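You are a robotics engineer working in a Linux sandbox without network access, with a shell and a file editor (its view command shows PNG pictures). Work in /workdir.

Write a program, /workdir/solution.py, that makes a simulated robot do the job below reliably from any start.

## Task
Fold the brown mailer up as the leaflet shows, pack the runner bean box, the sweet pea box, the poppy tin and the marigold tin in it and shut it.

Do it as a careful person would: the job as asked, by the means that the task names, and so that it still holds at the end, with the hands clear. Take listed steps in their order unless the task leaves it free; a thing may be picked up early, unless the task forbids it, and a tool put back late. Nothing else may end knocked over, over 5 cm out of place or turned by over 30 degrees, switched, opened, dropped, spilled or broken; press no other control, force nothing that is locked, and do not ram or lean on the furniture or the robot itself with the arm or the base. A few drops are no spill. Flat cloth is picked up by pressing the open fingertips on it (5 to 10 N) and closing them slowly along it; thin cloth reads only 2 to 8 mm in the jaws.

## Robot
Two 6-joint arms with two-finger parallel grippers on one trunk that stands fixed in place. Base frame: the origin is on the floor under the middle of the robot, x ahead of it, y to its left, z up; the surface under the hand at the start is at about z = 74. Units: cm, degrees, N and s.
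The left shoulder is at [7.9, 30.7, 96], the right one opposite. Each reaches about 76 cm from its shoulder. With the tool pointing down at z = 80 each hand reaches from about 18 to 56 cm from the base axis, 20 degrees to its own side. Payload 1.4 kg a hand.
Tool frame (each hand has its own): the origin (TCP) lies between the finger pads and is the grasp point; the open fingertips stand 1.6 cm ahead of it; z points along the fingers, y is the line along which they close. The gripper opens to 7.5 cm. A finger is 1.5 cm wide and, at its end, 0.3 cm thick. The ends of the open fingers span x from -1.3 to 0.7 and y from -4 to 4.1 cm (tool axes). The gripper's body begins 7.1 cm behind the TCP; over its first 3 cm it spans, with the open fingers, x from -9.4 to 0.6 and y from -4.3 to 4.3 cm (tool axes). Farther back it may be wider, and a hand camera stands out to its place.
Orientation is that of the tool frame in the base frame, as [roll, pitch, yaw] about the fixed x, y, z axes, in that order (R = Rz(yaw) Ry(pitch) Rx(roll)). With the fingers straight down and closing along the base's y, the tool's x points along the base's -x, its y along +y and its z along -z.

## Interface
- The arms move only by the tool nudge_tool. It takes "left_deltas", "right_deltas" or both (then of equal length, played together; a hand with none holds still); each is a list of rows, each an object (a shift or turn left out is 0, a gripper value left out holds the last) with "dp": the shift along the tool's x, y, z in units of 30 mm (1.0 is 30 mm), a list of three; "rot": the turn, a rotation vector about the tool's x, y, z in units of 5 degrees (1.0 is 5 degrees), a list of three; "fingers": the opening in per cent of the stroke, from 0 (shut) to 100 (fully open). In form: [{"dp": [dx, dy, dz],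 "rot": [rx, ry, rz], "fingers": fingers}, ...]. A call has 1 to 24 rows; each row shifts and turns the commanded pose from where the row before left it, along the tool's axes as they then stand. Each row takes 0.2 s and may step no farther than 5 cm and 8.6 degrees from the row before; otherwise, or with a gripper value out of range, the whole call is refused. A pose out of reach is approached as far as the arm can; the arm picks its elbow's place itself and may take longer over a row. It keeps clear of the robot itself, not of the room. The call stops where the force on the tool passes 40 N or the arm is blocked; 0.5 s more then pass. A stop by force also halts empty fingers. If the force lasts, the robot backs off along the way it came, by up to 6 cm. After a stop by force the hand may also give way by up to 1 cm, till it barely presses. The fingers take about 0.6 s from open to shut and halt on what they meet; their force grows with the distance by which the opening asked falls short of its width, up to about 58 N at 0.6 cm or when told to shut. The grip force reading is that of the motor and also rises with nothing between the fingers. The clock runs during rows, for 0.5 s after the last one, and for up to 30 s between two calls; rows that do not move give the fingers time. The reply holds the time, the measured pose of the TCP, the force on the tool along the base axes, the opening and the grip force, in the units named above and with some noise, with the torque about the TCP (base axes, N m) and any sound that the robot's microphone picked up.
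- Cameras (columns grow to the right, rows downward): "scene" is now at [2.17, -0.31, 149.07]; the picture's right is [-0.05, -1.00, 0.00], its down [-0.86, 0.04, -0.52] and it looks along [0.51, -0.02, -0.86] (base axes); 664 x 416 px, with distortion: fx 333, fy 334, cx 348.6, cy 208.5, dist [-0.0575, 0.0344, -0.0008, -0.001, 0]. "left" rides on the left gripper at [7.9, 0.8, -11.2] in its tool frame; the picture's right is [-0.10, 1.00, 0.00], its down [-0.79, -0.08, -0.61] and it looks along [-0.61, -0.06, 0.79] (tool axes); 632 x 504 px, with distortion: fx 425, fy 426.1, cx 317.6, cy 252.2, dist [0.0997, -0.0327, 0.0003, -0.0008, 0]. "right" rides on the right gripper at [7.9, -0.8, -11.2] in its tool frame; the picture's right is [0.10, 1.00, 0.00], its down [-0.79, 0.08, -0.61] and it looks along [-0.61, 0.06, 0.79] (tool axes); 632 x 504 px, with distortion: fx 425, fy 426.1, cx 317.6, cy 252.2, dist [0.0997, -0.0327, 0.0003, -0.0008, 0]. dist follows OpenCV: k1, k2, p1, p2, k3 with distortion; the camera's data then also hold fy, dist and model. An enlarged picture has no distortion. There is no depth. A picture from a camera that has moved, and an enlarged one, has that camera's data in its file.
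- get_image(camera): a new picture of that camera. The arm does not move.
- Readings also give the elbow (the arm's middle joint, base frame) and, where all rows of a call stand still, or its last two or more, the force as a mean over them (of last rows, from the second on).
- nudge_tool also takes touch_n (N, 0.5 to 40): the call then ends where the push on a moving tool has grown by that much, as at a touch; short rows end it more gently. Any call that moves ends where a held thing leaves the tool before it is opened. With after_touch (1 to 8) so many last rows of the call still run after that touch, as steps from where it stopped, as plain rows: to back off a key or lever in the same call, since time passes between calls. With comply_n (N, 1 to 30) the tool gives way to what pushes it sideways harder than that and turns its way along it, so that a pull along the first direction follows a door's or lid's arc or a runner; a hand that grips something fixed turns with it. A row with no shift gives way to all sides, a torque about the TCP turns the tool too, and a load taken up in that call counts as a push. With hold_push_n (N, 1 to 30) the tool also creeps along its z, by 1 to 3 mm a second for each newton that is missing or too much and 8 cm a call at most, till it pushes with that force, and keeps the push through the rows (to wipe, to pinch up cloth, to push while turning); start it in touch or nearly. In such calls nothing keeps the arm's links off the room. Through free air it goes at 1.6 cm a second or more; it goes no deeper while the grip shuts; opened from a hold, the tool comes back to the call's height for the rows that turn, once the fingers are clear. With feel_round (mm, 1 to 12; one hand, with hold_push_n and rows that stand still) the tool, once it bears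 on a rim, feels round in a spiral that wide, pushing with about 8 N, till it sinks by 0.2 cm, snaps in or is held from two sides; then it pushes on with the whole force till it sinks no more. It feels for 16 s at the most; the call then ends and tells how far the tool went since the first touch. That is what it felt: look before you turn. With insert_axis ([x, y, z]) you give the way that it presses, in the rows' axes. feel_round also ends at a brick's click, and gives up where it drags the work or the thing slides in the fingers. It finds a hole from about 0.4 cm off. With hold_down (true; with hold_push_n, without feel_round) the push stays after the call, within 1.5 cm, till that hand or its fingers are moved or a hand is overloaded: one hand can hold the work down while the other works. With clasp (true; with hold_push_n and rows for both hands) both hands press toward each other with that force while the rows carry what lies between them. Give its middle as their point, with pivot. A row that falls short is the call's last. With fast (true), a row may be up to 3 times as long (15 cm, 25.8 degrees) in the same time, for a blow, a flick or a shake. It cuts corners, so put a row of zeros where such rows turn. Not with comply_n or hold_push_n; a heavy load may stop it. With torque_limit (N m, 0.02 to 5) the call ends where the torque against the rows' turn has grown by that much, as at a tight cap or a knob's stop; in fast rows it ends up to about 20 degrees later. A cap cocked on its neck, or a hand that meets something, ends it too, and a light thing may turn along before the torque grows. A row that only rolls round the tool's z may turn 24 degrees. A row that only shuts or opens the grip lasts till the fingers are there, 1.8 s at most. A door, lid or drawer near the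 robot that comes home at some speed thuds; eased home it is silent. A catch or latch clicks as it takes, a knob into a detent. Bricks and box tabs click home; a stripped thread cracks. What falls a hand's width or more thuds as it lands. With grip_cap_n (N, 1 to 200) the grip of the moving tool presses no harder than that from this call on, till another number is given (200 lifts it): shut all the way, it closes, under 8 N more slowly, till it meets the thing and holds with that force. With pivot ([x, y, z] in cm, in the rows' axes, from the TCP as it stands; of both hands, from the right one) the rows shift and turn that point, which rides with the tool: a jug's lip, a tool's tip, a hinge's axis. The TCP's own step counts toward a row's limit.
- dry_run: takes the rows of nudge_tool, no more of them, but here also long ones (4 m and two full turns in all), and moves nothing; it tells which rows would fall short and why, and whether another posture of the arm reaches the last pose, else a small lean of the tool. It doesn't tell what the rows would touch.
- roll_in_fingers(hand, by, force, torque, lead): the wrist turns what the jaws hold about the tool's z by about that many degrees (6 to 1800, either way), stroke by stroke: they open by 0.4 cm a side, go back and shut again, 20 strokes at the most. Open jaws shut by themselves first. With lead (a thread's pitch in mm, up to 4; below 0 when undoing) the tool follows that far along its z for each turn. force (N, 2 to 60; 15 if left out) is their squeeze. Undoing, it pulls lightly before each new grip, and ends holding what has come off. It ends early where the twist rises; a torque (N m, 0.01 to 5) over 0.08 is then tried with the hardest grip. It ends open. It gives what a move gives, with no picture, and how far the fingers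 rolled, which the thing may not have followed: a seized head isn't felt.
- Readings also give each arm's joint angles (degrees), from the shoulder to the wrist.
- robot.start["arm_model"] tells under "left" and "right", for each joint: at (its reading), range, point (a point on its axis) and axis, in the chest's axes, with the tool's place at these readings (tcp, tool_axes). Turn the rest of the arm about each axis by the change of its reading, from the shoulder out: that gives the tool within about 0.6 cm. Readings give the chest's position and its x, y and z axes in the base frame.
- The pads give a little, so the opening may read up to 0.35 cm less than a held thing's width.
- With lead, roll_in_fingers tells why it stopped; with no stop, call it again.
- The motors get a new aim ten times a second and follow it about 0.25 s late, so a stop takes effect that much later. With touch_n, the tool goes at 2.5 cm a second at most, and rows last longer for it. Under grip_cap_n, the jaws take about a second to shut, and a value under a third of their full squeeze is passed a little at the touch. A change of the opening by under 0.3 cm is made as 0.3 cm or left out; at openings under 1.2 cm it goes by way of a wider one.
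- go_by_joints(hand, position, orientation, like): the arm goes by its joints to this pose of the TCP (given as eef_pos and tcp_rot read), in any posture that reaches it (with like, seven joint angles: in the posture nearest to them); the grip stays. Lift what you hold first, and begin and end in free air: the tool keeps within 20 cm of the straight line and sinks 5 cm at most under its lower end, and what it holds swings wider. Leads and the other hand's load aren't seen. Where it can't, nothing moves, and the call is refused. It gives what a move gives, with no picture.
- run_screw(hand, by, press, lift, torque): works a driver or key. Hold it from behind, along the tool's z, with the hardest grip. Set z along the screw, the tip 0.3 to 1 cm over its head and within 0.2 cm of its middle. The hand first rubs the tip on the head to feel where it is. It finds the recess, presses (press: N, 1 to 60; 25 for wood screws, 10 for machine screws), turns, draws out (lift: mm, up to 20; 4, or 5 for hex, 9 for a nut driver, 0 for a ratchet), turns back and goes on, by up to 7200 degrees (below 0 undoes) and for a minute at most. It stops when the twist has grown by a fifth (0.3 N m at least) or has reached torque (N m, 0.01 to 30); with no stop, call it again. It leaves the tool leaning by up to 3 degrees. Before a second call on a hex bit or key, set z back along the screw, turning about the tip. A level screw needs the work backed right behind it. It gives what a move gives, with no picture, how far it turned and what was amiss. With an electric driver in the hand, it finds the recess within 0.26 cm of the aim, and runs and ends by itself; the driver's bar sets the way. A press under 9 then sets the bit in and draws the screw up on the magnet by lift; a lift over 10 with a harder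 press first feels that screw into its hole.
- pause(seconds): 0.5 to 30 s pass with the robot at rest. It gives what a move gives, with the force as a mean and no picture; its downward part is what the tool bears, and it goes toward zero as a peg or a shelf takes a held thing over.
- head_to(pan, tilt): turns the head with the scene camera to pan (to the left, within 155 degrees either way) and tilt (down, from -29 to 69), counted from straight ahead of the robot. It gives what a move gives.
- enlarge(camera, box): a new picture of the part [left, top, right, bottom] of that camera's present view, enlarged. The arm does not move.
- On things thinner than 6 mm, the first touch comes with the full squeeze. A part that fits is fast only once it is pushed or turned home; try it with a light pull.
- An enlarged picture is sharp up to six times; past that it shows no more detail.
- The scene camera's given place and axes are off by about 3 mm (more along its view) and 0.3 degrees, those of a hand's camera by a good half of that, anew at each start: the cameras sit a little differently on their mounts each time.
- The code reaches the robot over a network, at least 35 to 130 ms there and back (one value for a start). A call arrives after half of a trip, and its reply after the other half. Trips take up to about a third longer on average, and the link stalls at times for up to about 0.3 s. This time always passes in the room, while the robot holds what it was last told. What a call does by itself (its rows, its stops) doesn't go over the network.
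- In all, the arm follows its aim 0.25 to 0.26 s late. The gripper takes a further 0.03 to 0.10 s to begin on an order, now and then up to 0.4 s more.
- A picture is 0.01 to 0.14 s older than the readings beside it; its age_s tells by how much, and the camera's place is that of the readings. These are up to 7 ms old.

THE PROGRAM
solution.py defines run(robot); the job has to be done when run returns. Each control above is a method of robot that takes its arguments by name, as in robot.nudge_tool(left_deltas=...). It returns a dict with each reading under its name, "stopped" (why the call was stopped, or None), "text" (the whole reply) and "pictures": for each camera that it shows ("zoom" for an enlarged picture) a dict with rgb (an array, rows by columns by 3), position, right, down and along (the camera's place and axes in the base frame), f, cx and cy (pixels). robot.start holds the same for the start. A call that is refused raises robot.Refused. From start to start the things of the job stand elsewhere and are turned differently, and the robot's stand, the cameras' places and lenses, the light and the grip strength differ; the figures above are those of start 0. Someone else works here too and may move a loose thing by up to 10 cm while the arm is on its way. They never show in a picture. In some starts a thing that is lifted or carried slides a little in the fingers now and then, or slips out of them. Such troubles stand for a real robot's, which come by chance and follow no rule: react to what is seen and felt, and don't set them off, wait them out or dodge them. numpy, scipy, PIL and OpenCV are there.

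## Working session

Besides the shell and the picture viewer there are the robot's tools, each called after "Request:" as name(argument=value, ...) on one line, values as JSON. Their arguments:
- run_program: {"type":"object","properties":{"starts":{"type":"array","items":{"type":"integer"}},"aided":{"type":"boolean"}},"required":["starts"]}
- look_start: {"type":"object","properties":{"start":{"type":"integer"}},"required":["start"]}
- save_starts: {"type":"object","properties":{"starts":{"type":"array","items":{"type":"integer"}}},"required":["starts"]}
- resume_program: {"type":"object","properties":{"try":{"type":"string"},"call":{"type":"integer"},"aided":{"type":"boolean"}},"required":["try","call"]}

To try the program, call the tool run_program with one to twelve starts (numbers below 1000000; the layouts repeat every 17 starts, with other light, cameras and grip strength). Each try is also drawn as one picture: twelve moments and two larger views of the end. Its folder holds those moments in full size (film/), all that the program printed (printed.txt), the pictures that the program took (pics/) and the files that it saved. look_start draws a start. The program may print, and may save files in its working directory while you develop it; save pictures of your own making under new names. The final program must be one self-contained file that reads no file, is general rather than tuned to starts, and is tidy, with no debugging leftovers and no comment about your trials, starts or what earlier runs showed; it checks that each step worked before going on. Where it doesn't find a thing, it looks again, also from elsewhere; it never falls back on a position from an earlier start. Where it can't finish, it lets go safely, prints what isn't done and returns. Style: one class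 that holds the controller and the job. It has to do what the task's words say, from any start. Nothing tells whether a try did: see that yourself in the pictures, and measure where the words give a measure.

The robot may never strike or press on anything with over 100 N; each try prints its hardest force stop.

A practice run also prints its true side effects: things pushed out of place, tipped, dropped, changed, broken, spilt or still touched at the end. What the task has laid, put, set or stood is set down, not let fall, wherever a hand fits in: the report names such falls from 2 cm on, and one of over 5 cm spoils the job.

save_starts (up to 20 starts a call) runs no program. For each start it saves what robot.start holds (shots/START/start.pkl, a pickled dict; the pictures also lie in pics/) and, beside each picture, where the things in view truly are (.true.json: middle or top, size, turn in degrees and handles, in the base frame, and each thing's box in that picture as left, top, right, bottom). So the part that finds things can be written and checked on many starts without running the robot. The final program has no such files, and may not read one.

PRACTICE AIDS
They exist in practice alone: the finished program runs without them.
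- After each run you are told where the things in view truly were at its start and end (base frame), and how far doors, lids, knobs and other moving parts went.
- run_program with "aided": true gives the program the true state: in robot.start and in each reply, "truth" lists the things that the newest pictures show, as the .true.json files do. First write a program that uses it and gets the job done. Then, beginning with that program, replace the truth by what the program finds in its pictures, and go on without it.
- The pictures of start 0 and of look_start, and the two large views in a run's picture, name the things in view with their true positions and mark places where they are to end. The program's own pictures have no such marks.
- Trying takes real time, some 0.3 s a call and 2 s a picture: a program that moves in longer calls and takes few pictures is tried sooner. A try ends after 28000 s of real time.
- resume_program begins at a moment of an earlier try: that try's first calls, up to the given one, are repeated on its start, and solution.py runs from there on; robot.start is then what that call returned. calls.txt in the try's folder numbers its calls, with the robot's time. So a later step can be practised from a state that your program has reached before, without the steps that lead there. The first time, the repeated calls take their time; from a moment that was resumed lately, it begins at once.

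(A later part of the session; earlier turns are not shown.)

```bash
cd /workdir && cat src/a_head.py src/b_motion.py
```

```text
"""Fold a roll-end mailer, pack four seed packs in it and shut it.

Lengths are in cm and angles in degrees. The mailer's own axes are u (along its
length), v (from the front wall to the lid) and w (up from the table).
"""
import re
from collections import namedtuple
from itertools import permutations, product

import cv2
import numpy as np
from scipy.ndimage import map_coordinates
from scipy.optimize import least_squares
from scipy.spatial import KDTree
from scipy.spatial.transform import Rotation

X, Y, Z = np.eye(3)
DOWN = np.diag([-1.0, 1.0, -1.0])
HANDS = ("left", "right")
SIDE = {"left": -1, "right": 1}  # sign of u on each hand's side of the mailer
TABLE = 74.0
STAND_FRONT = 15.4  # of the plate that carries the arms, about 15 cm over the table
CARD = 0.28

TIP = np.array([-0.25, 0.0, 1.6])  # end of the shut fingers, in tool axes
JOINTS = [0, 1, 3, 4, 5, 6]
LINK_MASS = np.array([0.6, 1.45, 1.0, 0.45, 0.35, 1.0])
# Errors of an arm: joint zeros, mount, camera seat and sag per N m.
ERROR_MEAN = np.r_[np.zeros(18), 0.05, 0.03, 0.2, 0.35]
ERROR_SPREAD = np.r_[0.7, 0.7, 0.7, 3, 3, 3, [0.8] * 6, [0.17] * 6, 0.02, 0.03, 0.07, 0.15]
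WRIST_PLAY = np.array([0, 0, 0, 0.15, 0.1, 0])
WRIST_BEND = 82
GENTLE_GRIP = 9  # N
STIFFNESS = np.array([70, 70, 70, 11, 9, 8])  # of the joints, N m per radian
# Balls (x, y, z from the fingertips, radius) that cover one finger, and the rest of the hand.
FINGER_BALLS = np.array([(0, 0, -0.8, 1.0), (-0.8, 0.3, -2.8, 1.9), (-2, 0.7, -5.5, 2.8), (-6, 0.7, -7.5, 2.6)])
HAND_BALLS = np.array([*product((-1.3, -7), (-2.5, 2.5), (-10,), (3,)), (-4.2, 0, -14, 3.6),
                       (-4.2, 0, -18, 3.6), (4, 0, -14, 1.5), (9, 0, -14, 2.6)])

HALF_BLANK = [
    (0, -10.38), (0.55, -10.53), (0.95, -10.92), (1.1, -11.45), (9.82, -11.45), (9.82, -11.27),
    (12.53, -11.05), (15, -9.66), (15, -6.35), (14.62, -5.96), (15.92, -5.82), (15.92, -5.4),
    (22.16, -5.08), (22.16, 5.08), (15.92, 5.4), (15.92, 5.82), (14.62, 5.96), (15, 6.38),
    (15, 9.73), (12.53, 11.09), (9.82, 11.27), (9.82, 11.5), (8.98, 11.5), (8.98, 11.7),
    (9.98, 11.92), (10.97, 12.48), (11.97, 13.47), (12.96, 14.85), (13.82, 16.39), (13.82, 20.1),
    (8.98, 21.8), (8.98, 22.49), (8.47, 22.49), (8.47, 25.5), (8.2, 26.5), (7.25, 27.4),
    (6.25, 27.68), (0, 27.68)]
OUTLINE = np.array(HALF_BLANK + [(-u, v) for u, v in HALF_BLANK[-2:0:-1]])
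SLOTS = [np.array([(9.2, 1.78), (9.2, 4.16), (9.65, 4.16), (9.65, 1.78)])[::a * b] * (a, b)
         for a in (1, -1) for b in (1, -1)]
# Inside corners of the outline where a fingertip can stand, and the way that each opens.
NOTCHES = [(np.array([side * u, v, 0]), np.array([side * a, b, 0])) for side in (1, -1)
           for u, v, a, b in ((11.4, 11.9, 0.96, 0.28), (15.6, 6.4, 0.7, 0.7),
                              (15.6, -6.4, 0.7, -0.7), (9.1, 22.7, 0.7, 0.7))]
HUB = np.array([0, 5.5, 0])  # the middle of the whole blank
TABLE_HUE = np.array([-0.24, 0.22])  # log(R/G), log(G/B)

# Each panel's parent, a point on its crease, the way that it extends from there, and its
# corners in the flat blank. Of those in the middle only the half at +u is listed.
MIDDLE_PANELS = {
    "floor": (None, None, None, [(10.08, -5.65), (10.08, 5.65)]),
    "front": ("floor", (0, -5.65), (0, -1), [(9.82, -11.45), (9.82, -5.65)]),
    "back": ("floor", (0, 5.65), (0, 1), [(9.82, 5.65), (9.82, 11.46)]),
    "lid": ("back", (0, 11.46), (0, 1), [(8.98, 11.46), (8.98, 22.46)]),
    "flap": ("lid", (0, 22.46), (0, 1),
             [(8.47, 22.46), (8.47, 25.5), (8.2, 26.5), (7.25, 27.4), (6.25, 27.68)])}
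SIDE_PANELS = {
    "front ear": ("front", (9.75, 0), (1, 0), [(9.75, -11.27), (12.53, -11.05), (15, -9.66),
                                              (15, -6.35), (14.62, -5.96), (9.75, -5.96)]),
    "back ear": ("back", (9.75, 0), (1, 0), [(9.75, 5.96), (14.62, 5.96), (15, 6.38),
                                            (15, 9.73), (12.53, 11.09), (9.75, 11.27)]),
    "wing": ("lid", (8.95, 0), (1, 0), [(8.95, 11.7), (9.98, 11.92), (10.97, 12.48), (11.97, 13.47),
                                       (12.96, 14.85), (13.82, 16.39), (13.82, 20.1), (8.95, 21.8)]),
    "outer": ("floor", (10.08, 0), (1, 0), [(10.08, -5.82), (15.9, -5.82), (15.9, 5.82), (10.08, 5.82)]),
    "top": ("outer", (15.9, 0), (1, 0), [(15.9, -5.4), (16.57, -5.37), (16.57, 5.37), (15.9, 5.4)]),
    "inner": ("top", (16.57, 0), (1, 0), [(16.57, -5.37), (22.16, -5.08), (22.16, 5.08), (16.57, 5.37)])}
Panel = namedtuple("Panel", "parent crease way corners")
PANELS = {name: Panel(parent, crease, way, np.array(half + [(-u, v) for u, v in half[::-1]]))
          for name, (parent, crease, way, half) in MIDDLE_PANELS.items()}
PANELS.update({
    f"{hand} {name}": Panel(parent if parent in MIDDLE_PANELS else f"{hand} {parent}",
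                            (side * crease[0], 0), (side, 0), np.array(corners[::side]) * (side, 1))
    for hand, side in SIDE.items() for name, (parent, crease, _, corners) in SIDE_PANELS.items()})

# Each seed pack's size and hue, and the side of the mailer that it goes to.
Kind = namedtuple("Kind", "size hue side")
PACKS = {"runner bean box": Kind((8.5, 5.2, 2.0), (-0.54, 0.51), -1),
         "sweet pea box": Kind((7.5, 4.8, 1.8), (0.37, -0.62), 1),
         "poppy tin": Kind((6.2, 4.2, 1.7), (1.05, 0.1), -1),
         "marigold tin": Kind((6.2, 4.2, 1.7), (0.55, 0.8), 1)}
# A pack as it lies: the middle of its underside, its axes, and its size along them.
Pack = namedtuple("Pack", "foot axes size")
# A hand's hold on a pack: the fingertips' place and axes in the pack's axes, and its width there.
Grasp = namedtuple("Grasp", "hand tip axes width")

# Where the fingertips are to be, how far open, and the force (N) that they are to exert.
Waypoint = namedtuple("Waypoint", "tip axes opening push", defaults=(None, None, np.zeros(3)))


class Unfinished(Exception):
    """A step of the job could not be done."""


def vec(*values):
    return np.array(values, float)


def unit(v):
    return np.asarray(v, float) / np.linalg.norm(v)


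def sin(degrees):
    return np.sin(np.radians(degrees))


def cos(degrees):
    return np.cos(np.radians(degrees))


def wrap(degrees, period=360):
    return (degrees + period / 2) % period - period / 2


def turn(axis, degrees=1.0):
    """Rotation matrix about a unit axis, or for a rotation vector in degrees."""
    return cv2.Rodrigues(np.radians(np.asarray(axis, float) * degrees))[0]


def turn_of(matrix):
    """Rotation vector, in degrees."""
    return Rotation.from_matrix(matrix).as_rotvec(degrees=True)


def frame(z, x):
    """Tool axes with the fingers along z and the camera's side toward x."""
    z = unit(z)
    x = unit(x - np.dot(x, z) * z)
    return np.column_stack([x, np.cross(z, x), z])


def folded(angles):
    """For each panel, the rotation and shift that take it from the flat blank to its place."""
    poses = {"floor": (np.eye(3), CARD / 2 * Z)}
    for name, (parent, crease, way, _) in PANELS.items():
        if parent:
            rotation, shift = poses[parent]
            bent = rotation @ turn((way[1], -way[0], 0), angles.get(name, 0))
            poses[name] = bent, shift + (rotation - bent)[:, :2] @ crease
    return poses


def panel_points(corners, gap=1.5):
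    """Points that cover a panel."""
    grid = np.array([*product(*map(np.arange, corners.min(0), corners.max(0), (gap, gap)))])
    return np.vstack([corners, along_edges(corners, gap)[0].reshape(-1, 2), grid[depth_in(corners, grid) > 0.5]])


def camera_pose(picture):
    return picture["position"], np.column_stack([picture[k] for k in ("right", "down", "along")])


def posed(picture, position, axes):
    return dict(picture, position=position, right=axes[:, 0], down=axes[:, 1], along=axes[:, 2])


def project(picture, points):
    """Pixels of points; those far outside the view come out negative."""
    d = np.asarray(points, float) - picture["position"]
    depth = d @ picture["along"]
    ahead = depth > 0.55 * np.linalg.norm(d, axis=-1)
    depth = np.where(ahead, depth, 1.0)
    x, y = d @ picture["right"] / depth, d @ picture["down"] / depth
    if "dist" in picture:
        k1, k2, p1, p2, k3 = picture["dist"]
        r2 = x * x + y * y
        gain = 1 + r2 * (k1 + r2 * (k2 + r2 * k3))
        x, y = (x * gain + 2 * p1 * x * y + p2 * (r2 + 2 * x * x),
                y * gain + 2 * p2 * x * y + p1 * (r2 + 2 * y * y))
    pixels = np.stack([picture["f"] * x + picture["cx"],
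                       picture.get("fy", picture["f"]) * y + picture["cy"]], -1)
    return np.where(ahead[..., None], pixels, -99.0)


def in_view(picture, pixels, border=0):
    height, width = picture["rgb"].shape[:2]
    return np.all((pixels > border) & (pixels < vec(width, height) - 1 - border), axis=-1)


def sample(image, pixels):
    """Values of an image on a grid of pixels."""
    pixels = pixels.astype(np.float32)
    return cv2.remap(image.astype(np.float32), pixels[..., 0], pixels[..., 1], cv2.INTER_LINEAR)


def depth_in(polygon, points):
    """How far points lie inside a convex counter-clockwise polygon; negative outside."""
    edges = np.roll(polygon, -1, 0) - polygon
    inward = edges[:, ::-1] * (-1, 1) / np.linalg.norm(edges, axis=1)[:, None]
    return np.min(np.asarray(points)[..., :2] @ inward.T - np.sum(polygon * inward, axis=1), axis=-1)


def hand_hull(opening):
    """Outermost points of the fingers, the gripper's body and the camera, from the fingertips."""
    fingers = [(x, side * (opening / 2 + thick), z) for side in (-1, 1)
               for z, thick, back in ((0, 0.3, -0.6), (-2.6, 0.9, -2.8), (-5.6, 2.3, -5.8))
               for x in (back, 0.85)]
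    return np.array(fingers + [*product((-9.2, -4, 0.9), (-4.3, 0, 4.3), (-8.7,)),
                               *product((10.6,), (-2, 2), (-12.3, -15.5))])


def hover(point):
    """Where the fingertips wait, a little short of a waypoint."""
    return point.tip - 4 * point.axes[:, 2] + 1.2 * Z


def along_edges(polygon, gap=0.4):
    """Points along a counter-clockwise polygon, and the outward normals there."""
    points, normals = [], []
    for a, b in zip(polygon, np.roll(polygon, -1, 0)):
        length = np.linalg.norm(b - a)
        count = int(length / gap + 0.2)
        for k in range(count):
            points.append(a + (b - a) * (k + 0.5) / count)
            normals.append(vec(b[1] - a[1], a[0] - b[0]) / length)
    return np.array(points), np.array(normals)


class MailerJob:
    """The controller of the two arms, and the job."""

    def __init__(self, robot):
        self.robot = robot
        self.reply = robot.start
        self.chain, self.camera_seat = {}, {}
        for hand in HANDS:
            model = robot.start["arm_model"][hand]
            chest = np.array(robot.start["chest position"])
            self.chain[hand] = dict(
                at=np.array(model["at"])[JOINTS], range=np.array(model["range"])[JOINTS],
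                point=np.array(model["point"])[JOINTS] + chest,
                axis=np.array([unit(model["axis"][j]) for j in JOINTS]),
                tcp=model["tcp"] + chest,
                axes=Rotation.from_matrix(np.transpose(model["tool_axes"])).as_matrix())
            tcp, axes = self.reading(hand)
            position, view = camera_pose(robot.start["pictures"][hand])
            self.camera_seat[hand] = axes.T @ (position - tcp), axes.T @ view
        self.lens = {hand: robot.start["pictures"][hand] for hand in HANDS}
        self.errors = {hand: ERROR_MEAN.copy() for hand in HANDS}
        self.command = {hand: self.reading(hand) for hand in HANDS}
        self.aim = {hand: Waypoint(*self.tip(hand)) for hand in HANDS}
        self.astray = False  # whether a cut move has left the commanded poses unknown
        self.clicks = 0
        self.scene_fix = np.zeros(3), np.eye(3)
        self.origin, self.axes, self.angles = None, None, {}
        self.overview, self.top, self.leaflet = None, None, None
        self.packs = {}  # those that lie on the table

    # ----- Kinematics -----

    def forward(self, hand, angles):
        """TCP, tool axes, and the joints' points and axes, by the nominal model."""
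        chain = self.chain[hand]
        rotation, shift = np.eye(3), np.zeros(3)
        points, axes = [], []
        for point, axis, angle in zip(chain["point"], chain["axis"], angles - chain["at"]):
            points.append(rotation @ point + shift)
            axes.append(rotation @ axis)
            rotation = rotation @ turn(axis, angle)
            shift = points[-1] - rotation @ point
        return (rotation @ chain["tcp"] + shift, rotation @ chain["axes"],
                np.array(points), np.array(axes))

    def inverse(self, hand, tcp, axes, guess=None):
        """Joint angles for a pose, and by how many degrees they stay within their ranges."""
        chain = self.chain[hand]
        angles = vec(0, 40, 90, 30, 90, 0) if guess is None else np.array(guess, float)
        for _ in range(40):
            now, now_axes, points, joint_axes = self.forward(hand, angles)
            miss = np.r_[tcp - now, 15 * cv2.Rodrigues(axes @ now_axes.T)[0].ravel()]
            if np.linalg.norm(miss) < 0.01:
                low, high = chain["range"].T
                return angles, min(np.min(angles - low), np.min(high - angles))
            jacobian = np.vstack([np.cross(joint_axes, now - points).T, 15 * joint_axes.T])
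            step = np.degrees(np.linalg.solve(jacobian.T @ jacobian + 0.3 * np.eye(6),
                                              jacobian.T @ miss))
            angles = angles + step * min(1, 25 / np.abs(step).max())
            angles[2] = max(angles[2], 1)
        return angles, -10 * np.linalg.norm(miss)

    def gravity_torques(self, hand, angles):
        tcp, axes, points, joint_axes = self.forward(hand, angles)
        centres = np.vstack([points[0], (points[1:4] + points[2:5]) / 2,
                             tcp + axes @ (-4.4, 0, -16.6), tcp + axes @ (-4, 0, -8.5)])
        moments = [LINK_MASS[j:] @ (centres[j:] - points[j]) for j in range(6)]
        return 0.0981 * np.sum(np.cross(moments, -Z) * joint_axes, axis=1)

    def true_pose(self, hand, angles, errors=None, torques=None):
        """Where the TCP truly is at these joint readings."""
        errors = self.errors[hand] if errors is None else errors
        torques = self.gravity_torques(hand, angles) if torques is None else torques
        sag = np.r_[0, errors[18:], 0] * torques + WRIST_PLAY * np.tanh(torques / 0.05)
        tcp, axes, points, _ = self.forward(hand, angles + errors[:6] + sag)
        mount = turn(errors[9:12])
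        return points[0] + errors[6:9] + mount @ (tcp - points[0]), mount @ axes

    def true_camera(self, hand, tcp, axes, errors=None):
        errors = self.errors[hand] if errors is None else errors
        position, view = self.camera_seat[hand]
        return tcp + axes @ (position + errors[12:15]), axes @ turn(errors[15:18]) @ view

    def reading(self, hand):
        return (np.array(self.reply[hand + "_eef_pos"]),
                Rotation.from_euler("xyz", self.reply[hand + "_tcp_rot"], degrees=True).as_matrix())

    def joints(self, hand, pose=None):
        """Joint angles at a pose as it is read (the present one by default)."""
        guess = np.array(self.reply[hand + "_joint angles"])[JOINTS]
        return self.inverse(hand, *(pose or self.reading(hand)), guess)[0]

    def tip(self, hand, pose=None):
        """True place of the fingertips' middle, and the true tool axes."""
        tcp, axes = self.true_pose(hand, self.joints(hand, pose))
        return tcp + axes @ TIP, axes

    def jacobian(self, hand, angles):
        """How the tip moves with the joints, in m per radian."""
        tcp, axes, points, joint_axes = self.forward(hand, angles)
        return np.cross(joint_axes, tcp + axes @ TIP - points).T / 100

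    def order_for(self, hand, tip, axes, push, angles):
        """The pose to command so that the tip truly gets there and pushes with that force.

        Where the wrist would bend too far, the hand leans as much as it must.
        """
        for _ in range(6):
            read, read_axes, _, joint_axes = self.forward(hand, angles)
            tcp, true_axes = self.true_pose(hand, angles)
            order = tip - axes @ TIP + read - tcp, read_axes @ true_axes.T @ axes
            before, angles = angles, self.inverse(hand, *order, angles)[0]
            if angles[3] > WRIST_BEND + 1:
                axes = turn(joint_axes[3], 0.6 * (WRIST_BEND - angles[3])) @ axes
            elif np.abs(angles - before).max() < 1:
                break
        if push.any():
            give = np.degrees(push @ self.jacobian(hand, angles) / STIFFNESS)
            limits = self.chain[hand]["range"] + (1.5, -1.5)
            order = self.forward(hand, np.clip(angles + give, *limits.T))[:2]
        return order, angles

    # ----- Motion -----

    def rows_through(self, ways, step, swing):
        """Cut the hands' waypoints into rows that they play together."""
        rows = {hand: [] for hand in ways}
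        last = {hand: self.aim[hand] for hand in ways}
        for k in range(max(len(way) for way in ways.values())):
            legs, count = {}, 1
            for hand, way in ways.items():
                start, goal = last[hand], Waypoint(*way[min(k, len(way) - 1)])
                last[hand] = goal = goal._replace(
                    tip=start.tip if goal.tip is None else np.array(goal.tip, float),
                    axes=start.axes if goal.axes is None else goal.axes)
                spin = turn_of(start.axes.T @ goal.axes)
                legs[hand] = start, goal, spin
                count = max(count, int(np.linalg.norm(goal.tip - start.tip) / step + 0.999),
                            int(np.linalg.norm(goal.push - start.push) / 3 + 0.999),
                            int(np.linalg.norm(spin) / swing + 0.999))
            for hand, (start, goal, spin) in legs.items():
                for part in np.arange(1, count + 1) / count:
                    opening = goal.opening
                    if opening is not None and start.opening is not None:
                        opening = start.opening + part * (opening - start.opening)
                    rows[hand].append(Waypoint(
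                        start.tip + part * (goal.tip - start.tip), start.axes @ turn(spin, part),
                        opening, start.push + part * (goal.push - start.push)))
        return rows

    def move(self, ways, step=4.0, swing=8.0, carrying=False, **options):
        """Play waypoints for one hand or both. False if the move was cut short.

        Card that snaps away from the fingers stops a call; unless carrying, the move goes on.
        """
        rows = self.rows_through(ways, step, swing)
        total = len(next(iter(rows.values())))
        for first in range(0, total, 24):
            deltas = {hand + "_deltas": self.deltas(hand, rows[hand][first:first + 24])
                      for hand in rows}
            self.reply = self.robot.nudge_tool(**deltas, **options)
            self.trace(deltas)
            text = self.reply["text"]
            self.clicks += "".join(re.findall("heard:.*", text)).count("click")
            if self.reply["stopped"] or "out of reach" in text:
                aims, self.astray = dict(self.aim), True
                for hand in HANDS:
                    self.command[hand] = self.reading(hand)
                    self.aim[hand] = Waypoint(*self.tip(hand))
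                slipped = re.search(r"row (\d+).*held thing left", text)
                if carrying or not slipped:
                    return False
                done = first + int(slipped[1]) - 1
                rest = {hand: rows[hand][done:] if hand in rows else [aims[hand]] for hand in HANDS}
                return self.move(rest, step, swing, **options)
        return True

    def go(self, ways, **options):
        """A move that has to run to its end."""
        if not self.move(ways, **options):
            raise Unfinished("a move was cut short")

    def deltas(self, hand, rows):
        """The rows as steps from the commanded pose."""
        angles, steps = self.joints(hand, self.command[hand]), []
        for row in rows:
            (last, last_axes), aim = self.command[hand], self.aim[hand]
            shift, spin = np.zeros(3), np.zeros(3)
            if not all(np.allclose(row[k], aim[k]) for k in (0, 1, 3)):
                (order, axes), angles = self.order_for(hand, row.tip, row.axes, row.push, angles)
                shift, spin = last_axes.T @ (order - last), turn_of(last_axes.T @ axes)
                shift *= min(1, 4.9 / max(np.linalg.norm(shift), 1e-9))
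                spin *= min(1, 8.5 / max(np.linalg.norm(spin), 1e-9))
            steps.append({"dp": (shift / 3).tolist(), "rot": (spin / 5).tolist()})
            if row.opening is not None:
                steps[-1]["fingers"] = float(np.clip(row.opening / 7.5 * 100, 0, 100))
            self.command[hand] = last + last_axes @ shift, last_axes @ turn(spin)
            self.aim[hand] = row if row.opening is not None else row._replace(opening=aim.opening)
        return steps

    def settle(self, goals, tolerance=0.1, tries=3):
        """Bring free tips to their goals in spite of the joints' friction."""
        for _ in range(tries):
            misses = {hand: goal - self.tip(hand)[0] for hand, goal in goals.items()}
            ways = {hand: [(self.aim[hand][0] + 0.8 * miss, None)]
                    for hand, miss in misses.items() if np.linalg.norm(miss) > tolerance}
            if not ways:
                return
            self.move(ways)

    def lag(self, hand):
        """How far the tip stays from its aim: the push that it gives, as by a spring."""
        return self.tip(hand)[0] - self.aim[hand][0]

    def gap(self, hand):
        return self.reply[hand + "_finger_gap"]

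    def arm_balls(self, hand, angles, opening):
        """Centres and radii of balls that cover the hand, the wrist and the forearm."""
        tcp, axes, points, joint_axes = self.forward(hand, angles + self.errors[hand][:6])
        finger = FINGER_BALLS + (0, opening / 2, 0, 0)
        balls = np.vstack([finger, finger * (1, -1, 1, 1), HAND_BALLS])
        centres = tcp + (balls[:, :3] + TIP) @ axes.T
        wrist = tcp + axes @ (-4.4, 0, -16.6)
        motor = wrist + 7 * joint_axes[4] * np.sign(joint_axes[4] @ (wrist - points[3]))
        return (np.vstack([centres, motor, np.linspace(points[3], points[2], 6)[:3]]),
                np.r_[balls[:, 3], 3.8, 4.2, 4.2, 4.2])

    def obstacles(self, hand):
        """Points on the mailer and on the packs, and those of the other arm that are in the way."""
        points = [pack.foot + pack.size * (a, b, 1) @ pack.axes.T for pack in self.packs.values()
                  for a, b in product((-0.5, 0, 0.5), repeat=2)]
        for name, (rotation, shift) in folded(self.angles).items():
            points.append(self.origin + (panel_points(PANELS[name].corners) @ rotation[:, :2].T + shift) @ self.axes.T)
        other = HANDS[hand == "left"]
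        centres, radii = self.arm_balls(other, self.joints(other), self.gap(other))
        points += [centres + (radii[:, None] + 1) * way for way in (X, -X, Y, -Y, Z, -Z)]
        return KDTree(np.vstack(points))

    def clearance(self, hand, angles, opening, obstacles):
        """How far the arm stays from the things, the table, the stand and what is beside the table."""
        centres, radii = self.arm_balls(hand, angles, opening)
        x, y, z = centres.T
        distances = (obstacles.query(centres)[0], z - TABLE, 1 - depth_in(self.leaflet, centres),
                     1 + np.hypot(np.maximum(x - STAND_FRONT, 0), np.maximum(np.abs(z - 89) - 1.5, 0)),
                     6 + y - self.top[:, 1].min(), 6 + self.top[:, 1].max() - y)
        return np.min(distances - radii)

    def route(self, hand, first, last, opening):
        """Joint angles on a way between two postures that gives the obstacles a wide berth."""
        def leg(a, b):
            return np.linspace(a, b, int(np.abs((b - a) * (1.5, 1.5, 1.5, 1, 1, 0.7)).max() / 7) + 2)[1:]

        if self.origin is None:
            return leg(first, last)
        obstacles, rng = self.obstacles(hand), np.random.default_rng(0)
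        ends = [self.clearance(hand, angles, opening, obstacles) for angles in (first, last)]
        low, high = (self.chain[hand]["range"] + (8, -8)).T
        best, least = None, np.inf
        for spread in np.r_[0, np.linspace(3, 22, 250)]:
            via = first + rng.uniform(0.15, 0.85, 6 if spread else 1) * (last - first)
            via = np.clip(via + spread * rng.normal(size=6), low, high)
            path = np.vstack([leg(first, via), leg(via, last)])
            cost = 0.01 * len(path)
            for k, angles in enumerate(path[:-1]):
                wanted = min(3.5, ends[0] + 0.5 * k, ends[1] + 0.5 * (len(path) - 2 - k))
                cost += max(wanted - self.clearance(hand, angles, opening, obstacles), 0) ** 2
                if cost > least:
                    break
            if cost < least:
                best, least = path, cost
                if cost < 0.01 * len(path) + 0.1:
                    break
        if spread: self.log("route", hand, round(spread), len(best), round(least, 1), np.round(ends, 1))
        return best

    def way_to(self, hand, tip, axes, opening=None):
        """Waypoints that take a free hand to a pose by its joints, never below both its ends."""
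        guess = self.inverse(hand, tip - axes @ TIP, axes)[0]
        last = self.order_for(hand, tip, axes, np.zeros(3), guess)[1]
        path = self.route(hand, self.joints(hand, self.command[hand]), last, max(self.gap(hand), opening or 0))
        floor, way = min(self.aim[hand].tip[2], tip[2]), []
        for angles in path[:-1]:
            tcp, turned = self.true_pose(hand, angles)
            way.append(Waypoint(np.maximum(tcp + turned @ TIP, (-np.inf, -np.inf, floor)), turned, opening))
        return way + [Waypoint(tip, axes, opening)]

    def park(self, *hands):
        """Draw the hands up and take them out of the scene camera's view."""
        hands = hands or HANDS
        low = [hand for hand in hands if self.aim[hand].tip[2] < TABLE + 5]
        if low:
            self.move({hand: [(np.r_[self.aim[hand].tip[:2], TABLE + 7], None)] for hand in low})
        self.move({hand: self.way_to(hand, vec(26, -46 * SIDE[hand], 96), DOWN) for hand in hands}, step=4.8)
        if self.astray and hands == HANDS:
            for hand in HANDS:
                self.command[hand] = vec(26, -46 * SIDE[hand], 97), DOWN
                self.reply = self.robot.go_by_joints(
                    hand=hand, position=self.command[hand][0].tolist(), orientation=[180, 0, 180])
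                self.aim[hand] = Waypoint(*self.tip(hand, self.command[hand]))
            self.astray = False

    def at(self, u, v, w=0.0):
        """A point given in the mailer's axes."""
        return self.origin + self.axes @ vec(u, v, w)
```

```bash
cd /workdir && cat src/c_vision.py src/d_packs.py
```

```text
    # ----- Seeing the flat blank -----

    def scene(self, points=None, margin=3.0):
        """A picture from the head, enlarged round the given points."""
        shift, rotation = self.scene_fix

        def mended(picture):
            position, view = camera_pose(picture)
            return posed(picture, position + shift, rotation @ view)

        if points is None:
            self.overview = self.robot.get_image(camera="scene")["pictures"]["scene"]
            return mended(self.overview)
        corners = np.reshape(points, (-1, 1, 3)) + margin * np.vstack([np.eye(3), -np.eye(3)])
        pixels = project(mended(self.overview), corners.reshape(-1, 3))
        size = vec(*self.overview["rgb"].shape[1::-1])
        box = np.r_[np.clip(pixels.min(0), 0, size - 40), np.clip(pixels.max(0), 40, size)]
        reply = self.robot.enlarge(camera="scene", box=[int(b) for b in box])
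        return mended(reply["pictures"]["zoom"])

    def hand_view(self, hand):
        picture = self.robot.get_image(camera=hand)["pictures"][hand]
        return posed(picture, *self.true_camera(hand, *self.true_pose(hand, self.joints(hand))))

    @staticmethod
    def colours(picture):
        """Masks of the card and of the table, and every pixel's hue without the colour cast."""
        logs = np.log(cv2.GaussianBlur(picture["rgb"].astype(np.float32), (0, 0), 0.8) + 4)
        hue = logs[..., :2] - logs[..., 1:]
        some, centre = hue[::4, ::4].reshape(-1, 2), TABLE_HUE
        for radius in (0.12, 0.09, 0.06, 0.05):
            near = np.linalg.norm(some - centre, axis=1) < radius
            if near.sum() > 100:
                centre = some[near].mean(0)
        hue = hue - 0.8 * (centre - TABLE_HUE)
        table = np.linalg.norm(hue - TABLE_HUE, axis=2) < 0.11
        card = np.all((hue > (0.06, 0.14)) & (hue < (0.33, 0.5)), axis=2)
        return card, table, hue

    def match_blank(self, picture, origin, axes, reach, turns, scale):
        """The blank's pose, near the given one, that best fits the picture's colours."""
        card, table, _ = self.colours(picture)
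        half, span = int(30 * scale), int((30 + reach) * scale)
        middle = vec(0, 7, 0)
        grid = np.arange(-span, span + 1) / scale
        plane = np.dstack([*np.meshgrid(grid, grid), np.full((len(grid),) * 2, CARD)])
        seen = sample(card * 1.0 - table, project(picture, origin + (plane + middle) @ axes.T))
        found = []
        for angle in turns:
            shape = np.zeros((2 * half + 1,) * 2, np.uint8)
            corners = (OUTLINE - middle[:2]) @ turn(Z, angle)[:2, :2].T * scale + half
            cv2.fillPoly(shape, [np.round(corners * 8).astype(np.int32)], 1, shift=3)
            pattern = 2.0 * shape - cv2.dilate(shape, np.ones((int(4 * scale) + 1,) * 2, np.uint8))
            fit = cv2.matchTemplate(seen, pattern.astype(np.float32), cv2.TM_CCORR)
            _, score, _, place = cv2.minMaxLoc(fit)
            found.append((score, angle, (vec(*place) - (span - half)) / scale))
        _, angle, shift = max(found, key=lambda f: f[0])
        turned = axes @ turn(Z, angle)
        return origin + axes @ (middle + np.r_[shift, 0]) - turned @ middle, turned

    @staticmethod
    def find_edges(picture, layers, points, normals, reach):
        """Look across each expected edge for the step from card to table."""
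        red, card, table = layers
        pixels = project(picture, points)
        tangent = project(picture, points + 0.05 * np.cross(Z, normals)) - pixels
        across = tangent[:, ::-1] * (1, -1) / (np.linalg.norm(tangent, axis=1)[:, None] + 1e-9)
        outward = project(picture, points + 0.05 * normals) - pixels
        across *= np.sign(np.sum(across * outward, axis=1))[:, None]
        steps = np.arange(-reach - 6, reach + 6.01, 0.5)
        lines = (pixels[:, None] + steps[:, None] * across[:, None]).transpose(2, 0, 1)[::-1]
        level = map_coordinates(red, lines, order=1, mode="nearest")
        on_card, on_table = (map_coordinates(mask, lines, order=0) for mask in (card, table))
        drop = np.pad(level[:, :-2] - level[:, 2:], ((0, 0), (1, 1)))
        k = np.arange(12, len(steps) - 12)
        score = drop[:, k] * (on_card[:, k - 5] & on_card[:, k - 9]
                              & (on_table[:, k + 5] | on_table[:, k + 8] | on_table[:, k + 12]))
        best, each = k[score.argmax(1)], np.arange(len(points))
        a, b, c = (drop[each, best + n] for n in (-1, 0, 1))
        offset = steps[best] + np.clip(0.25 * (a - c) / np.minimum(a - 2 * b + c, -1e-6), -0.5, 0.5)
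        good = (score.max(1) > 6) & in_view(picture, pixels, 6)
        return good, pixels + offset[:, None] * across, across

    def fit_view(self, picture, origin, axes):
        """The camera's pose if the blank lies at the given one, and that pose's weight matrix."""
        card, table, _ = self.colours(picture)
        layers = cv2.GaussianBlur(picture["rgb"][..., 0].astype(np.float32), (0, 0), 0.7), card, table
        rough, rough_axes = self.match_blank(picture, origin, axes, 4, range(-8, 9, 2), 3)
        position, view = camera_pose(picture)
        position = origin + axes @ rough_axes.T @ (position - rough)
        view = axes @ rough_axes.T @ view
        points, normals = map(np.vstack, zip(*[along_edges(p) for p in [OUTLINE] + SLOTS]))
        points, normals = origin + CARD * Z + points @ axes[:, :2].T, normals @ axes[:, :2].T

        def camera(x):
            return posed(picture, position + x[:3], turn(x[3:]) @ view)

        x = np.zeros(6)
        for reach in (25, 14, 7, 3, 2):
            good, edges, across = self.find_edges(camera(x), layers, points, normals, reach)
            if good.sum() < 60:
                return None
            fit = least_squares(
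                lambda x: np.r_[np.sum((project(camera(x), points[good]) - edges[good])
                                       * across[good], axis=1), 0.1 * x],
                x, loss="cauchy", f_scale=max(reach / 5, 0.5))
            x = fit.x
        if np.mean(np.abs(fit.fun[:-6]) < 1) < 0.85:
            return None
        return camera_pose(camera(x)), fit.jac.T @ fit.jac

    def find_blank(self):
        """Locate the flat blank from the head; its known size also trues that camera."""
        for _ in range(3):
            origin, axes = self.match_blank(self.scene(), vec(36, 0, TABLE), np.eye(3), 32,
                                            range(0, 360, 6), 1)
            picture = self.scene(origin + OUTLINE @ axes[:, :2].T, 2)
            origin, axes = self.match_blank(picture, origin, axes, 3, range(-6, 7), 3)
            fitted = self.fit_view(picture, origin, axes)
            if fitted is None:
                continue
            (position, view), _ = fitted
            given, given_view = camera_pose(picture)
            twist = turn(Z, turn_of(given_view @ view.T)[2])
            self.axes = twist @ axes
            self.origin = np.r_[(given + twist @ (origin - position))[:2], TABLE]
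            if not self.scene_fix[0].any():
                self.scene_fix = (position - given)[2] * Z, twist @ view @ given_view.T
            return
        raise Unfinished("the flat mailer was not found")

    # ----- Calibrating the arms on the blank -----

    def is_free(self, hand, tip, axes, guess=None, floor=TABLE + 4):
        """Joint angles if the pose is in easy reach and clear of the table and the robot's stand."""
        tcp = tip - axes @ TIP
        camera, heel = tcp + axes @ (9, 0, -11), tcp + axes @ (-9, 0, -7)
        if min(camera[2], heel[2]) < floor + 2 or min(camera[0], heel[0]) < 23:
            return None
        angles, margin = self.inverse(hand, tcp, axes, guess)
        return angles if margin > 7 else None

    def calibration_poses(self, hand, count):
        """Varied poses from which the hand's camera sees much of the blank's outline."""
        rng = np.random.default_rng(0)
        outline = self.origin + along_edges(OUTLINE, 1.0)[0] @ self.axes[:, :2].T
        poses = []
        for _ in range(3000):
            tip = vec(rng.uniform(30, 46), -SIDE[hand] * rng.uniform(-4, 26), rng.uniform(81, 87))
            axes = turn(np.r_[rng.uniform(-38, 38, 2), 0]) @ turn(Z, rng.uniform(-90, 90)) @ DOWN
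            camera = posed(self.lens[hand], *self.true_camera(hand, tip - axes @ TIP, axes))
            pixels = project(camera, outline)
            pixels = pixels[in_view(camera, pixels, 10) & (pixels[:, 1] < 300)]
            if len(pixels) > 55 and np.sqrt(np.linalg.eigvalsh(np.cov(pixels.T))[0]) > 55:
                angles = self.is_free(hand, tip, axes)
                if angles is not None and np.all(np.abs(angles[3:] - (15, 90, 0)) < (60, 55, 85)):
                    poses.append((angles, tip, axes))
            if len(poses) == 60:
                break
        chosen = poses[:1]
        while len(chosen) < min(count, len(poses)):
            chosen.append(max(poses, key=lambda p: min(np.linalg.norm(p[0] - c[0]) for c in chosen)))
        return [pose[1:] for pose in sorted(chosen, key=lambda p: p[0][5])]

    def fit_errors(self, hand, views):
        """Fit the arm's errors to views (joint angles, camera pose, weight). Gives the worst miss."""
        terms = []
        for angles, (position, view), weight in views:
            lever = np.eye(6)
            lever[:3, 3:] = np.radians(np.cross(np.eye(3), 16 * view[:, 2]).T)
            spread = lever @ np.linalg.inv(weight) @ lever.T + np.diag([0.05] * 3 + [0.1] * 3) ** 2
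            terms.append((angles, self.gravity_torques(hand, angles), position, view, lever,
                          np.linalg.inv(np.linalg.cholesky(spread))))

        def misses(errors):
            out = [(errors - ERROR_MEAN) / ERROR_SPREAD]
            for angles, torques, position, view, lever, whiten in terms:
                pose = self.true_pose(hand, angles, errors, torques)
                at, axes = self.true_camera(hand, *pose, errors)
                spin = np.degrees(cv2.Rodrigues(axes @ view.T)[0].ravel())
                out.append(whiten @ lever @ np.r_[at - position, spin])
            return np.concatenate(out)

        fit = least_squares(misses, self.errors[hand], x_scale=10 * ERROR_SPREAD, max_nfev=8)
        self.errors[hand] = fit.x
        self.aim[hand] = Waypoint(*self.tip(hand, self.command[hand]))
        return np.linalg.norm(fit.fun[len(ERROR_MEAN):].reshape(-1, 6), axis=1)

    def calibrate(self, hand, count=8):
        views = []
        for tip, axes in self.calibration_poses(hand, count):
            self.move({hand: [(tip, axes, 0), (tip, axes)]})
            fitted = self.fit_view(self.hand_view(hand), self.origin, self.axes)
            if fitted:
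                views.append((self.joints(hand), *fitted))
        self.park(hand)
        misses = self.fit_errors(hand, views)
        self.log("calibrated", hand, len(views), misses.max().round(1))


    # ----- Seeing the table and the packs -----

    def survey(self):
        """Find the table's top, and the part of it that the leaflet takes."""
        picture = self.scene()
        _, table, hue = self.colours(picture)
        level = picture["rgb"].mean(2)
        white = (np.linalg.norm(hue - (0, 0.06), axis=2) < 0.13) & (level > 1.25 * np.median(level[table]))
        grid = np.dstack(np.meshgrid(np.arange(10, 110, 0.5), np.arange(-80, 80, 0.5), TABLE))

        def largest(mask):
            _, labels, stats, _ = cv2.connectedComponentsWithStats(mask.astype(np.uint8))
            if stats[1:, cv2.CC_STAT_AREA].max(initial=0) < 400:
                raise Unfinished("the table and the leaflet were not made out")
            points = grid[labels == 1 + stats[1:, cv2.CC_STAT_AREA].argmax()][:, :2]
            return cv2.convexHull(points.astype(np.float32))[:, 0].astype(float)

        pixels = project(picture, grid)
        self.top = largest(cv2.morphologyEx(sample(table, pixels), cv2.MORPH_CLOSE, np.ones((3, 3))) > 0.5)
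        self.leaflet = largest((sample(white, pixels) > 0.5) & (depth_in(self.top, grid) > 3))
        self.middle = (self.top[:, 1].min() + self.top[:, 1].max()) / 4

    def fit_pack(self, picture, name, level=TABLE):
        """The pack of this name, if the picture shows it lying at that level."""
        kind = PACKS[name]
        apart = np.linalg.norm(self.colours(picture)[2] - kind.hue, axis=2)
        mask = (apart < 0.5 * np.linalg.norm(kind.hue - TABLE_HUE)).astype(np.uint8)
        mask = cv2.morphologyEx(cv2.medianBlur(mask, 3), cv2.MORPH_CLOSE, np.ones((7, 7)))
        ways = np.array([(cos(a), sin(a)) for a in range(0, 360, 10)])
        box = np.array([*product((-0.5, 0.5), (-0.5, 0.5), (0, 1))])
        length, width, height = kind.size
        contours = cv2.findContours(mask, cv2.RETR_EXTERNAL, cv2.CHAIN_APPROX_SIMPLE)[0]
        found = []
        for contour in sorted(contours, key=lambda c: -cv2.contourArea(cv2.convexHull(c)))[:3]:
            contour = contour[:, 0].astype(float)
            ray = camera_pose(picture)[1] @ np.r_[(contour.mean(0) - (picture["cx"], picture["cy"])) / picture["f"], 1]
            distance = (level + 1 - picture["position"][2]) / min(ray[2], -0.01)
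            middle = picture["position"] + distance * ray
            farthest = contour[np.argmax(contour @ ways.T, axis=0)]
            whole = in_view(picture, farthest, 1)
            if whole.mean() < 0.6 or depth_in(self.top, middle) < -1:
                continue

            def misses(x, size):
                corners = project(picture, np.r_[x[:2], level] + (box * size - box * 0.15) @ turn(Z, x[2]).T)
                miss = np.max(corners @ ways.T, axis=0) - np.sum(farthest * ways, axis=1)
                return miss[whole] * distance / picture["f"]

            for size, yaw in product((kind.size, (length, height, width), (width, height, length)), (0, 60, 120)):
                fit = least_squares(misses, np.r_[middle[:2], yaw], x_scale=(1, 1, 15), args=(size,),
                                    loss="soft_l1", f_scale=0.15, max_nfev=15)
                found.append((np.abs(fit.fun).mean() + 0.05 * (size != kind.size),
                              Pack(np.r_[fit.x[:2], level], turn(Z, fit.x[2]), vec(*size))))
        miss, pack = min(found, key=lambda f: f[0], default=(1, None))
        self.miss = miss
        return pack if miss < 0.3 else None

    def find_packs(self, names):
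        """Look for packs on the table: where they were last seen, then all over it."""
        known = [self.packs.pop(name).foot for name in names if name in self.packs]
        (near, right), (_, left) = self.top.min(0), self.top.max(0)
        tiles = [vec(x, y, TABLE) for x in near + vec(12, 28, 44)
                 for y in np.linspace(right + 14, left - 14, 5)]
        for place in known + tiles:
            missing = [name for name in names if name not in self.packs]
            if not missing:
                break
            picture = self.scene([place], 14)
            for name in missing:
                if pack := self.fit_pack(picture, name):
                    self.packs[name] = pack
        return all(name in self.packs for name in names)

    # ----- Handling the packs -----

    def off_packs(self, points, but=None):
        """How far the points stay from the packs on the table."""
        return min(((np.abs((points - pack.foot) @ pack.axes) - pack.size * (0.5, 0.5, 1)).max(1).min()
                    for name, pack in self.packs.items() if name != but), default=np.inf)

    def reach(self, hand, tip, axes, guess=None, opening=0, elbow=45, holding=None):
        """Joint angles if the hand gets there with ease, clear of the stand and the things."""
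        hull = tip + hand_hull(opening) @ axes.T
        wrist, ends = tip + axes @ (-4.2, 0, -18.2), self.top[:, 1]
        if not ends.min() + 5 < wrist[1] < ends.max() - 5:
            return None
        if (hull[12:, 2].min() < TABLE + 1 or depth_in(self.leaflet, hull).max() > -2
                or np.any((hull[:, 0] < STAND_FRONT + 3) & (hull[:, 2] < 94))):
            return None
        if self.off_packs(hull, holding) < 0.8:
            return None
        angles, margin = self.inverse(hand, tip - axes @ TIP, axes, guess)
        bend = angles[3] - self.errors[hand][3]
        return angles if margin > 7 and angles[2] > elbow and bend < WRIST_BEND else None

    def holds_at(self, grasp, foot, heading, name):
        """The waypoint at which a grasp holds a pack that lies there; None if out of reach."""
        point = Waypoint(foot + heading @ grasp.tip, heading @ grasp.axes)
        free = all(self.reach(grasp.hand, tip, point.axes, None, 7.5, 35, name) is not None
                   for tip in (point.tip, hover(point)))
        return point if free else None

    def plan_grasp(self, name, pack, for_packing):
        """The plainest grasp of a pack, and its heading in the pack's axes."""
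        plans = []
        for hand, quarter, lean, twist, tilt, near_end in product(
                HANDS, range(4), (-30, -15, 0, 15, 30, 42), (0, -12, 12), (0, -9, 9), (False, True)):
            length, width = np.roll(pack.size[:2], quarter)
            plain = lean == 30 and not (quarter % 2 or tilt or near_end) and pack.size[2] < 3
            if width + abs(twist) / 12 < 6.5 and (plain or not for_packing):
                cost = (abs(lean - 30) / 12 + abs(twist) / 5 + abs(tilt) / 3 + 2 * (quarter % 2) + near_end
                        + np.clip(pack.foot[1] * SIDE[hand] / 4, 0, 9))
                back = length / 2 - 1.6 if near_end else 0.5
                plans.append((cost, hand, 90 * quarter + twist, lean, tilt, back, width))
        for _, hand, heading, lean, tilt, back, width in sorted(plans):
            axes = turn(X, tilt) @ turn(Y, -lean) @ DOWN
            lowest = np.min(hand_hull(width)[:12] @ axes[2])
            grasp = Grasp(hand, vec(-back, 0, 0.15 * pack.size[2] - lowest), axes, width)
            if self.holds_at(grasp, pack.foot, pack.axes @ turn(Z, heading), name):
                self.plan = (hand[0], heading, lean, tilt, round(back, 1))
                return grasp, heading
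        return None

    def take(self, name, grasp, heading):
        """Look at a pack from close by and grip it. False if it is not where it was, or not held."""
        hand, pack = grasp.hand, self.packs[name]
        point = self.holds_at(grasp, pack.foot, pack.axes @ turn(Z, heading), name)
        if not self.move({hand: self.way_to(hand, hover(point), point.axes, 7.5) + [(None, None)]}):
            return False
        seen = self.fit_pack(self.hand_view(hand), name)
        if seen is None or np.any(seen.size != pack.size):
            self.log("not seen", name, self.miss)
            return False
        spin = wrap(turn_of(pack.axes.T @ seen.axes)[2], 180)
        self.log("take", name, self.plan, (seen.foot - pack.foot)[:2].round(1), round(spin))
        if np.linalg.norm(seen.foot - pack.foot) > 2 or abs(spin) > 10:
            return False
        axes = pack.axes @ turn(Z, heading + spin)
        point = Waypoint(seen.foot + axes @ grasp.tip, axes @ grasp.axes)
        if not self.move({hand: [(hover(point), point.axes), point]}, step=1.5, touch_n=18):
            return False
        self.move({hand: [(None, None, 0)]}, grip_cap_n=GENTLE_GRIP)
        self.log("gap", self.gap(hand), self.reply[hand + "_gripper_force"], self.lag(hand).round(1))
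        return self.holding(grasp)

    def holding(self, grasp):
        return abs(self.gap(grasp.hand) - grasp.width) < 0.6

    def set_down(self, grasp, way):
        """Carry the held pack along the waypoints, and let go of it. False if it was lost."""
        hand, last = grasp.hand, way[-1]
        carried = (self.move({hand: way[:-1]}, step=3, swing=7, carrying=True) and self.holding(grasp)
                   and self.move({hand: [last, last._replace(push=-2 * Z)]}, step=1, carrying=True))
        held = carried and self.holding(grasp)
        self.log("set down", carried, self.gap(hand), self.lag(hand).round(1))
        if self.holding(grasp) and not carried:
            raise Unfinished("the hand was stopped with a pack in it")
        wide = grasp.width + 1.1
        self.move({hand: [self.aim[hand]._replace(opening=wide)] * 3}, grip_cap_n=200)
        return held

    def draw_back(self, hand, distance=9):
        tip, axes = self.aim[hand][:2]
        self.move({hand: [(tip + distance * unit(Z - axes[:, 2]), None)]}, step=3)

    def rake(self, name):
        """Hook a finger over a far pack's far edge and draw it nearer."""
        pack = self.packs[name]
        hand = HANDS[int(pack.foot[1] < 0)]
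        away = unit((pack.foot - self.chain[hand]["point"][0]) * (1, 1, 0))
        local = pack.axes.T @ away
        edge = np.sign(local) * (pack.size / 2) * np.where(np.abs(local) > 0.7, 1, -0.7)
        edge = pack.foot + pack.axes @ edge + pack.size[2] * Z
        for lean, roll in product((30, 40, 50, 58), (1, -1)):
            axes = frame(sin(lean) * away - cos(lean) * Z, roll * np.cross(Z, away))
            tip = edge + axes[:, 2] + 0.4 * Z
            if self.reach(hand, tip + Z, axes, None, 0, 33, name) is not None:
                self.log("rake", lean, roll)
                if self.move({hand: self.way_to(hand, tip + 5 * (Z - away), axes, 0) + [(tip + 1.2 * Z, None)]}):
                    self.move({hand: [(tip - k * away, None, 0, -1.5 * Z) for k in (0, 8)]}, step=1)
                return self.draw_back(hand, 6)
        raise Unfinished(f"the {name} is out of reach")

    def in_the_way(self, name):
        pack = self.packs[name]
        return abs(pack.foot[1] - self.middle) < 36 or not self.plan_grasp(name, pack, True)

    def spare_place(self, name, grasp, heading):
        """Where, beside the work, this grasp can lay a pack so that it is easily taken again."""
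        pack, shoulder = self.packs[name], self.chain[grasp.hand]["point"][0]
        blank = self.origin + along_edges(OUTLINE, 1.0)[0] @ self.axes[:, :2].T
        places = []
        for x, aside in product(range(30, 62, 2), range(37, 52, 2)):
            foot = vec(x, self.middle - SIDE[grasp.hand] * aside, TABLE)
            others = [np.linalg.norm(foot - other.foot) - 12.5 for other in self.packs.values() if other is not pack]
            room = min(np.linalg.norm(blank - foot, axis=1).min() - 7, depth_in(self.top, foot) - 6, *others)
            if room > 0:
                cost = abs(x - 39) / 4 - min(aside, 43) / 2 - min(room, 1.5)
                places.append((cost, np.degrees(np.arctan2(*(foot - shoulder)[1::-1])), tuple(foot)))
        for (_, bearing, foot), swing in product(sorted(places), (0, -30, 30, -60, 60, -90, 90)):
            axes = turn(Z, bearing + swing)
            laid = Pack(vec(*foot), axes @ turn(Z, -90 * round(heading / 90)), pack.size)
            point = self.holds_at(grasp, laid.foot, axes, name)
            if point and (pack.size[2] > 3 or self.plan_grasp(name, laid, True)):
                return laid, point
        raise Unfinished(f"there is no room for the {name}")

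    def clear_table(self):
        """Lay the packs beside the work, ready to be taken."""
        for _ in range(12):
            self.park()
            if not self.find_packs(PACKS):
                raise Unfinished("not all the packs were found")
            waiting = [name for name in PACKS if self.in_the_way(name)]
            if not waiting:
                return
            plans = {name: self.plan_grasp(name, self.packs[name], False) for name in waiting}
            name = max(waiting, key=lambda n: (bool(plans[n]), abs(self.packs[n].foot[1])))
            if not plans[name]:
                self.rake(name)
                continue
            grasp, heading = self.plan_grasp(name, self.packs[name], False)
            laid, point = self.spare_place(name, grasp, heading)
            self.plan_grasp(name, self.packs[name], False); self.log("stage", name, self.packs[name].foot[:2].round(), laid.foot[:2])
            if self.take(name, grasp, heading):
                hand, lift = grasp.hand, 3.2 * Z
                self.move({hand: [(self.aim[hand].tip + lift, None)]}, step=1.5, carrying=True)
                self.set_down(grasp, self.way_to(hand, point.tip + lift, point.axes) + [point])
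                self.packs[name] = laid
            self.move({grasp.hand: [(None, None, 7.5)] * 2}, grip_cap_n=200)
            self.draw_back(grasp.hand)
        raise Unfinished("the packs could not be laid aside")
```

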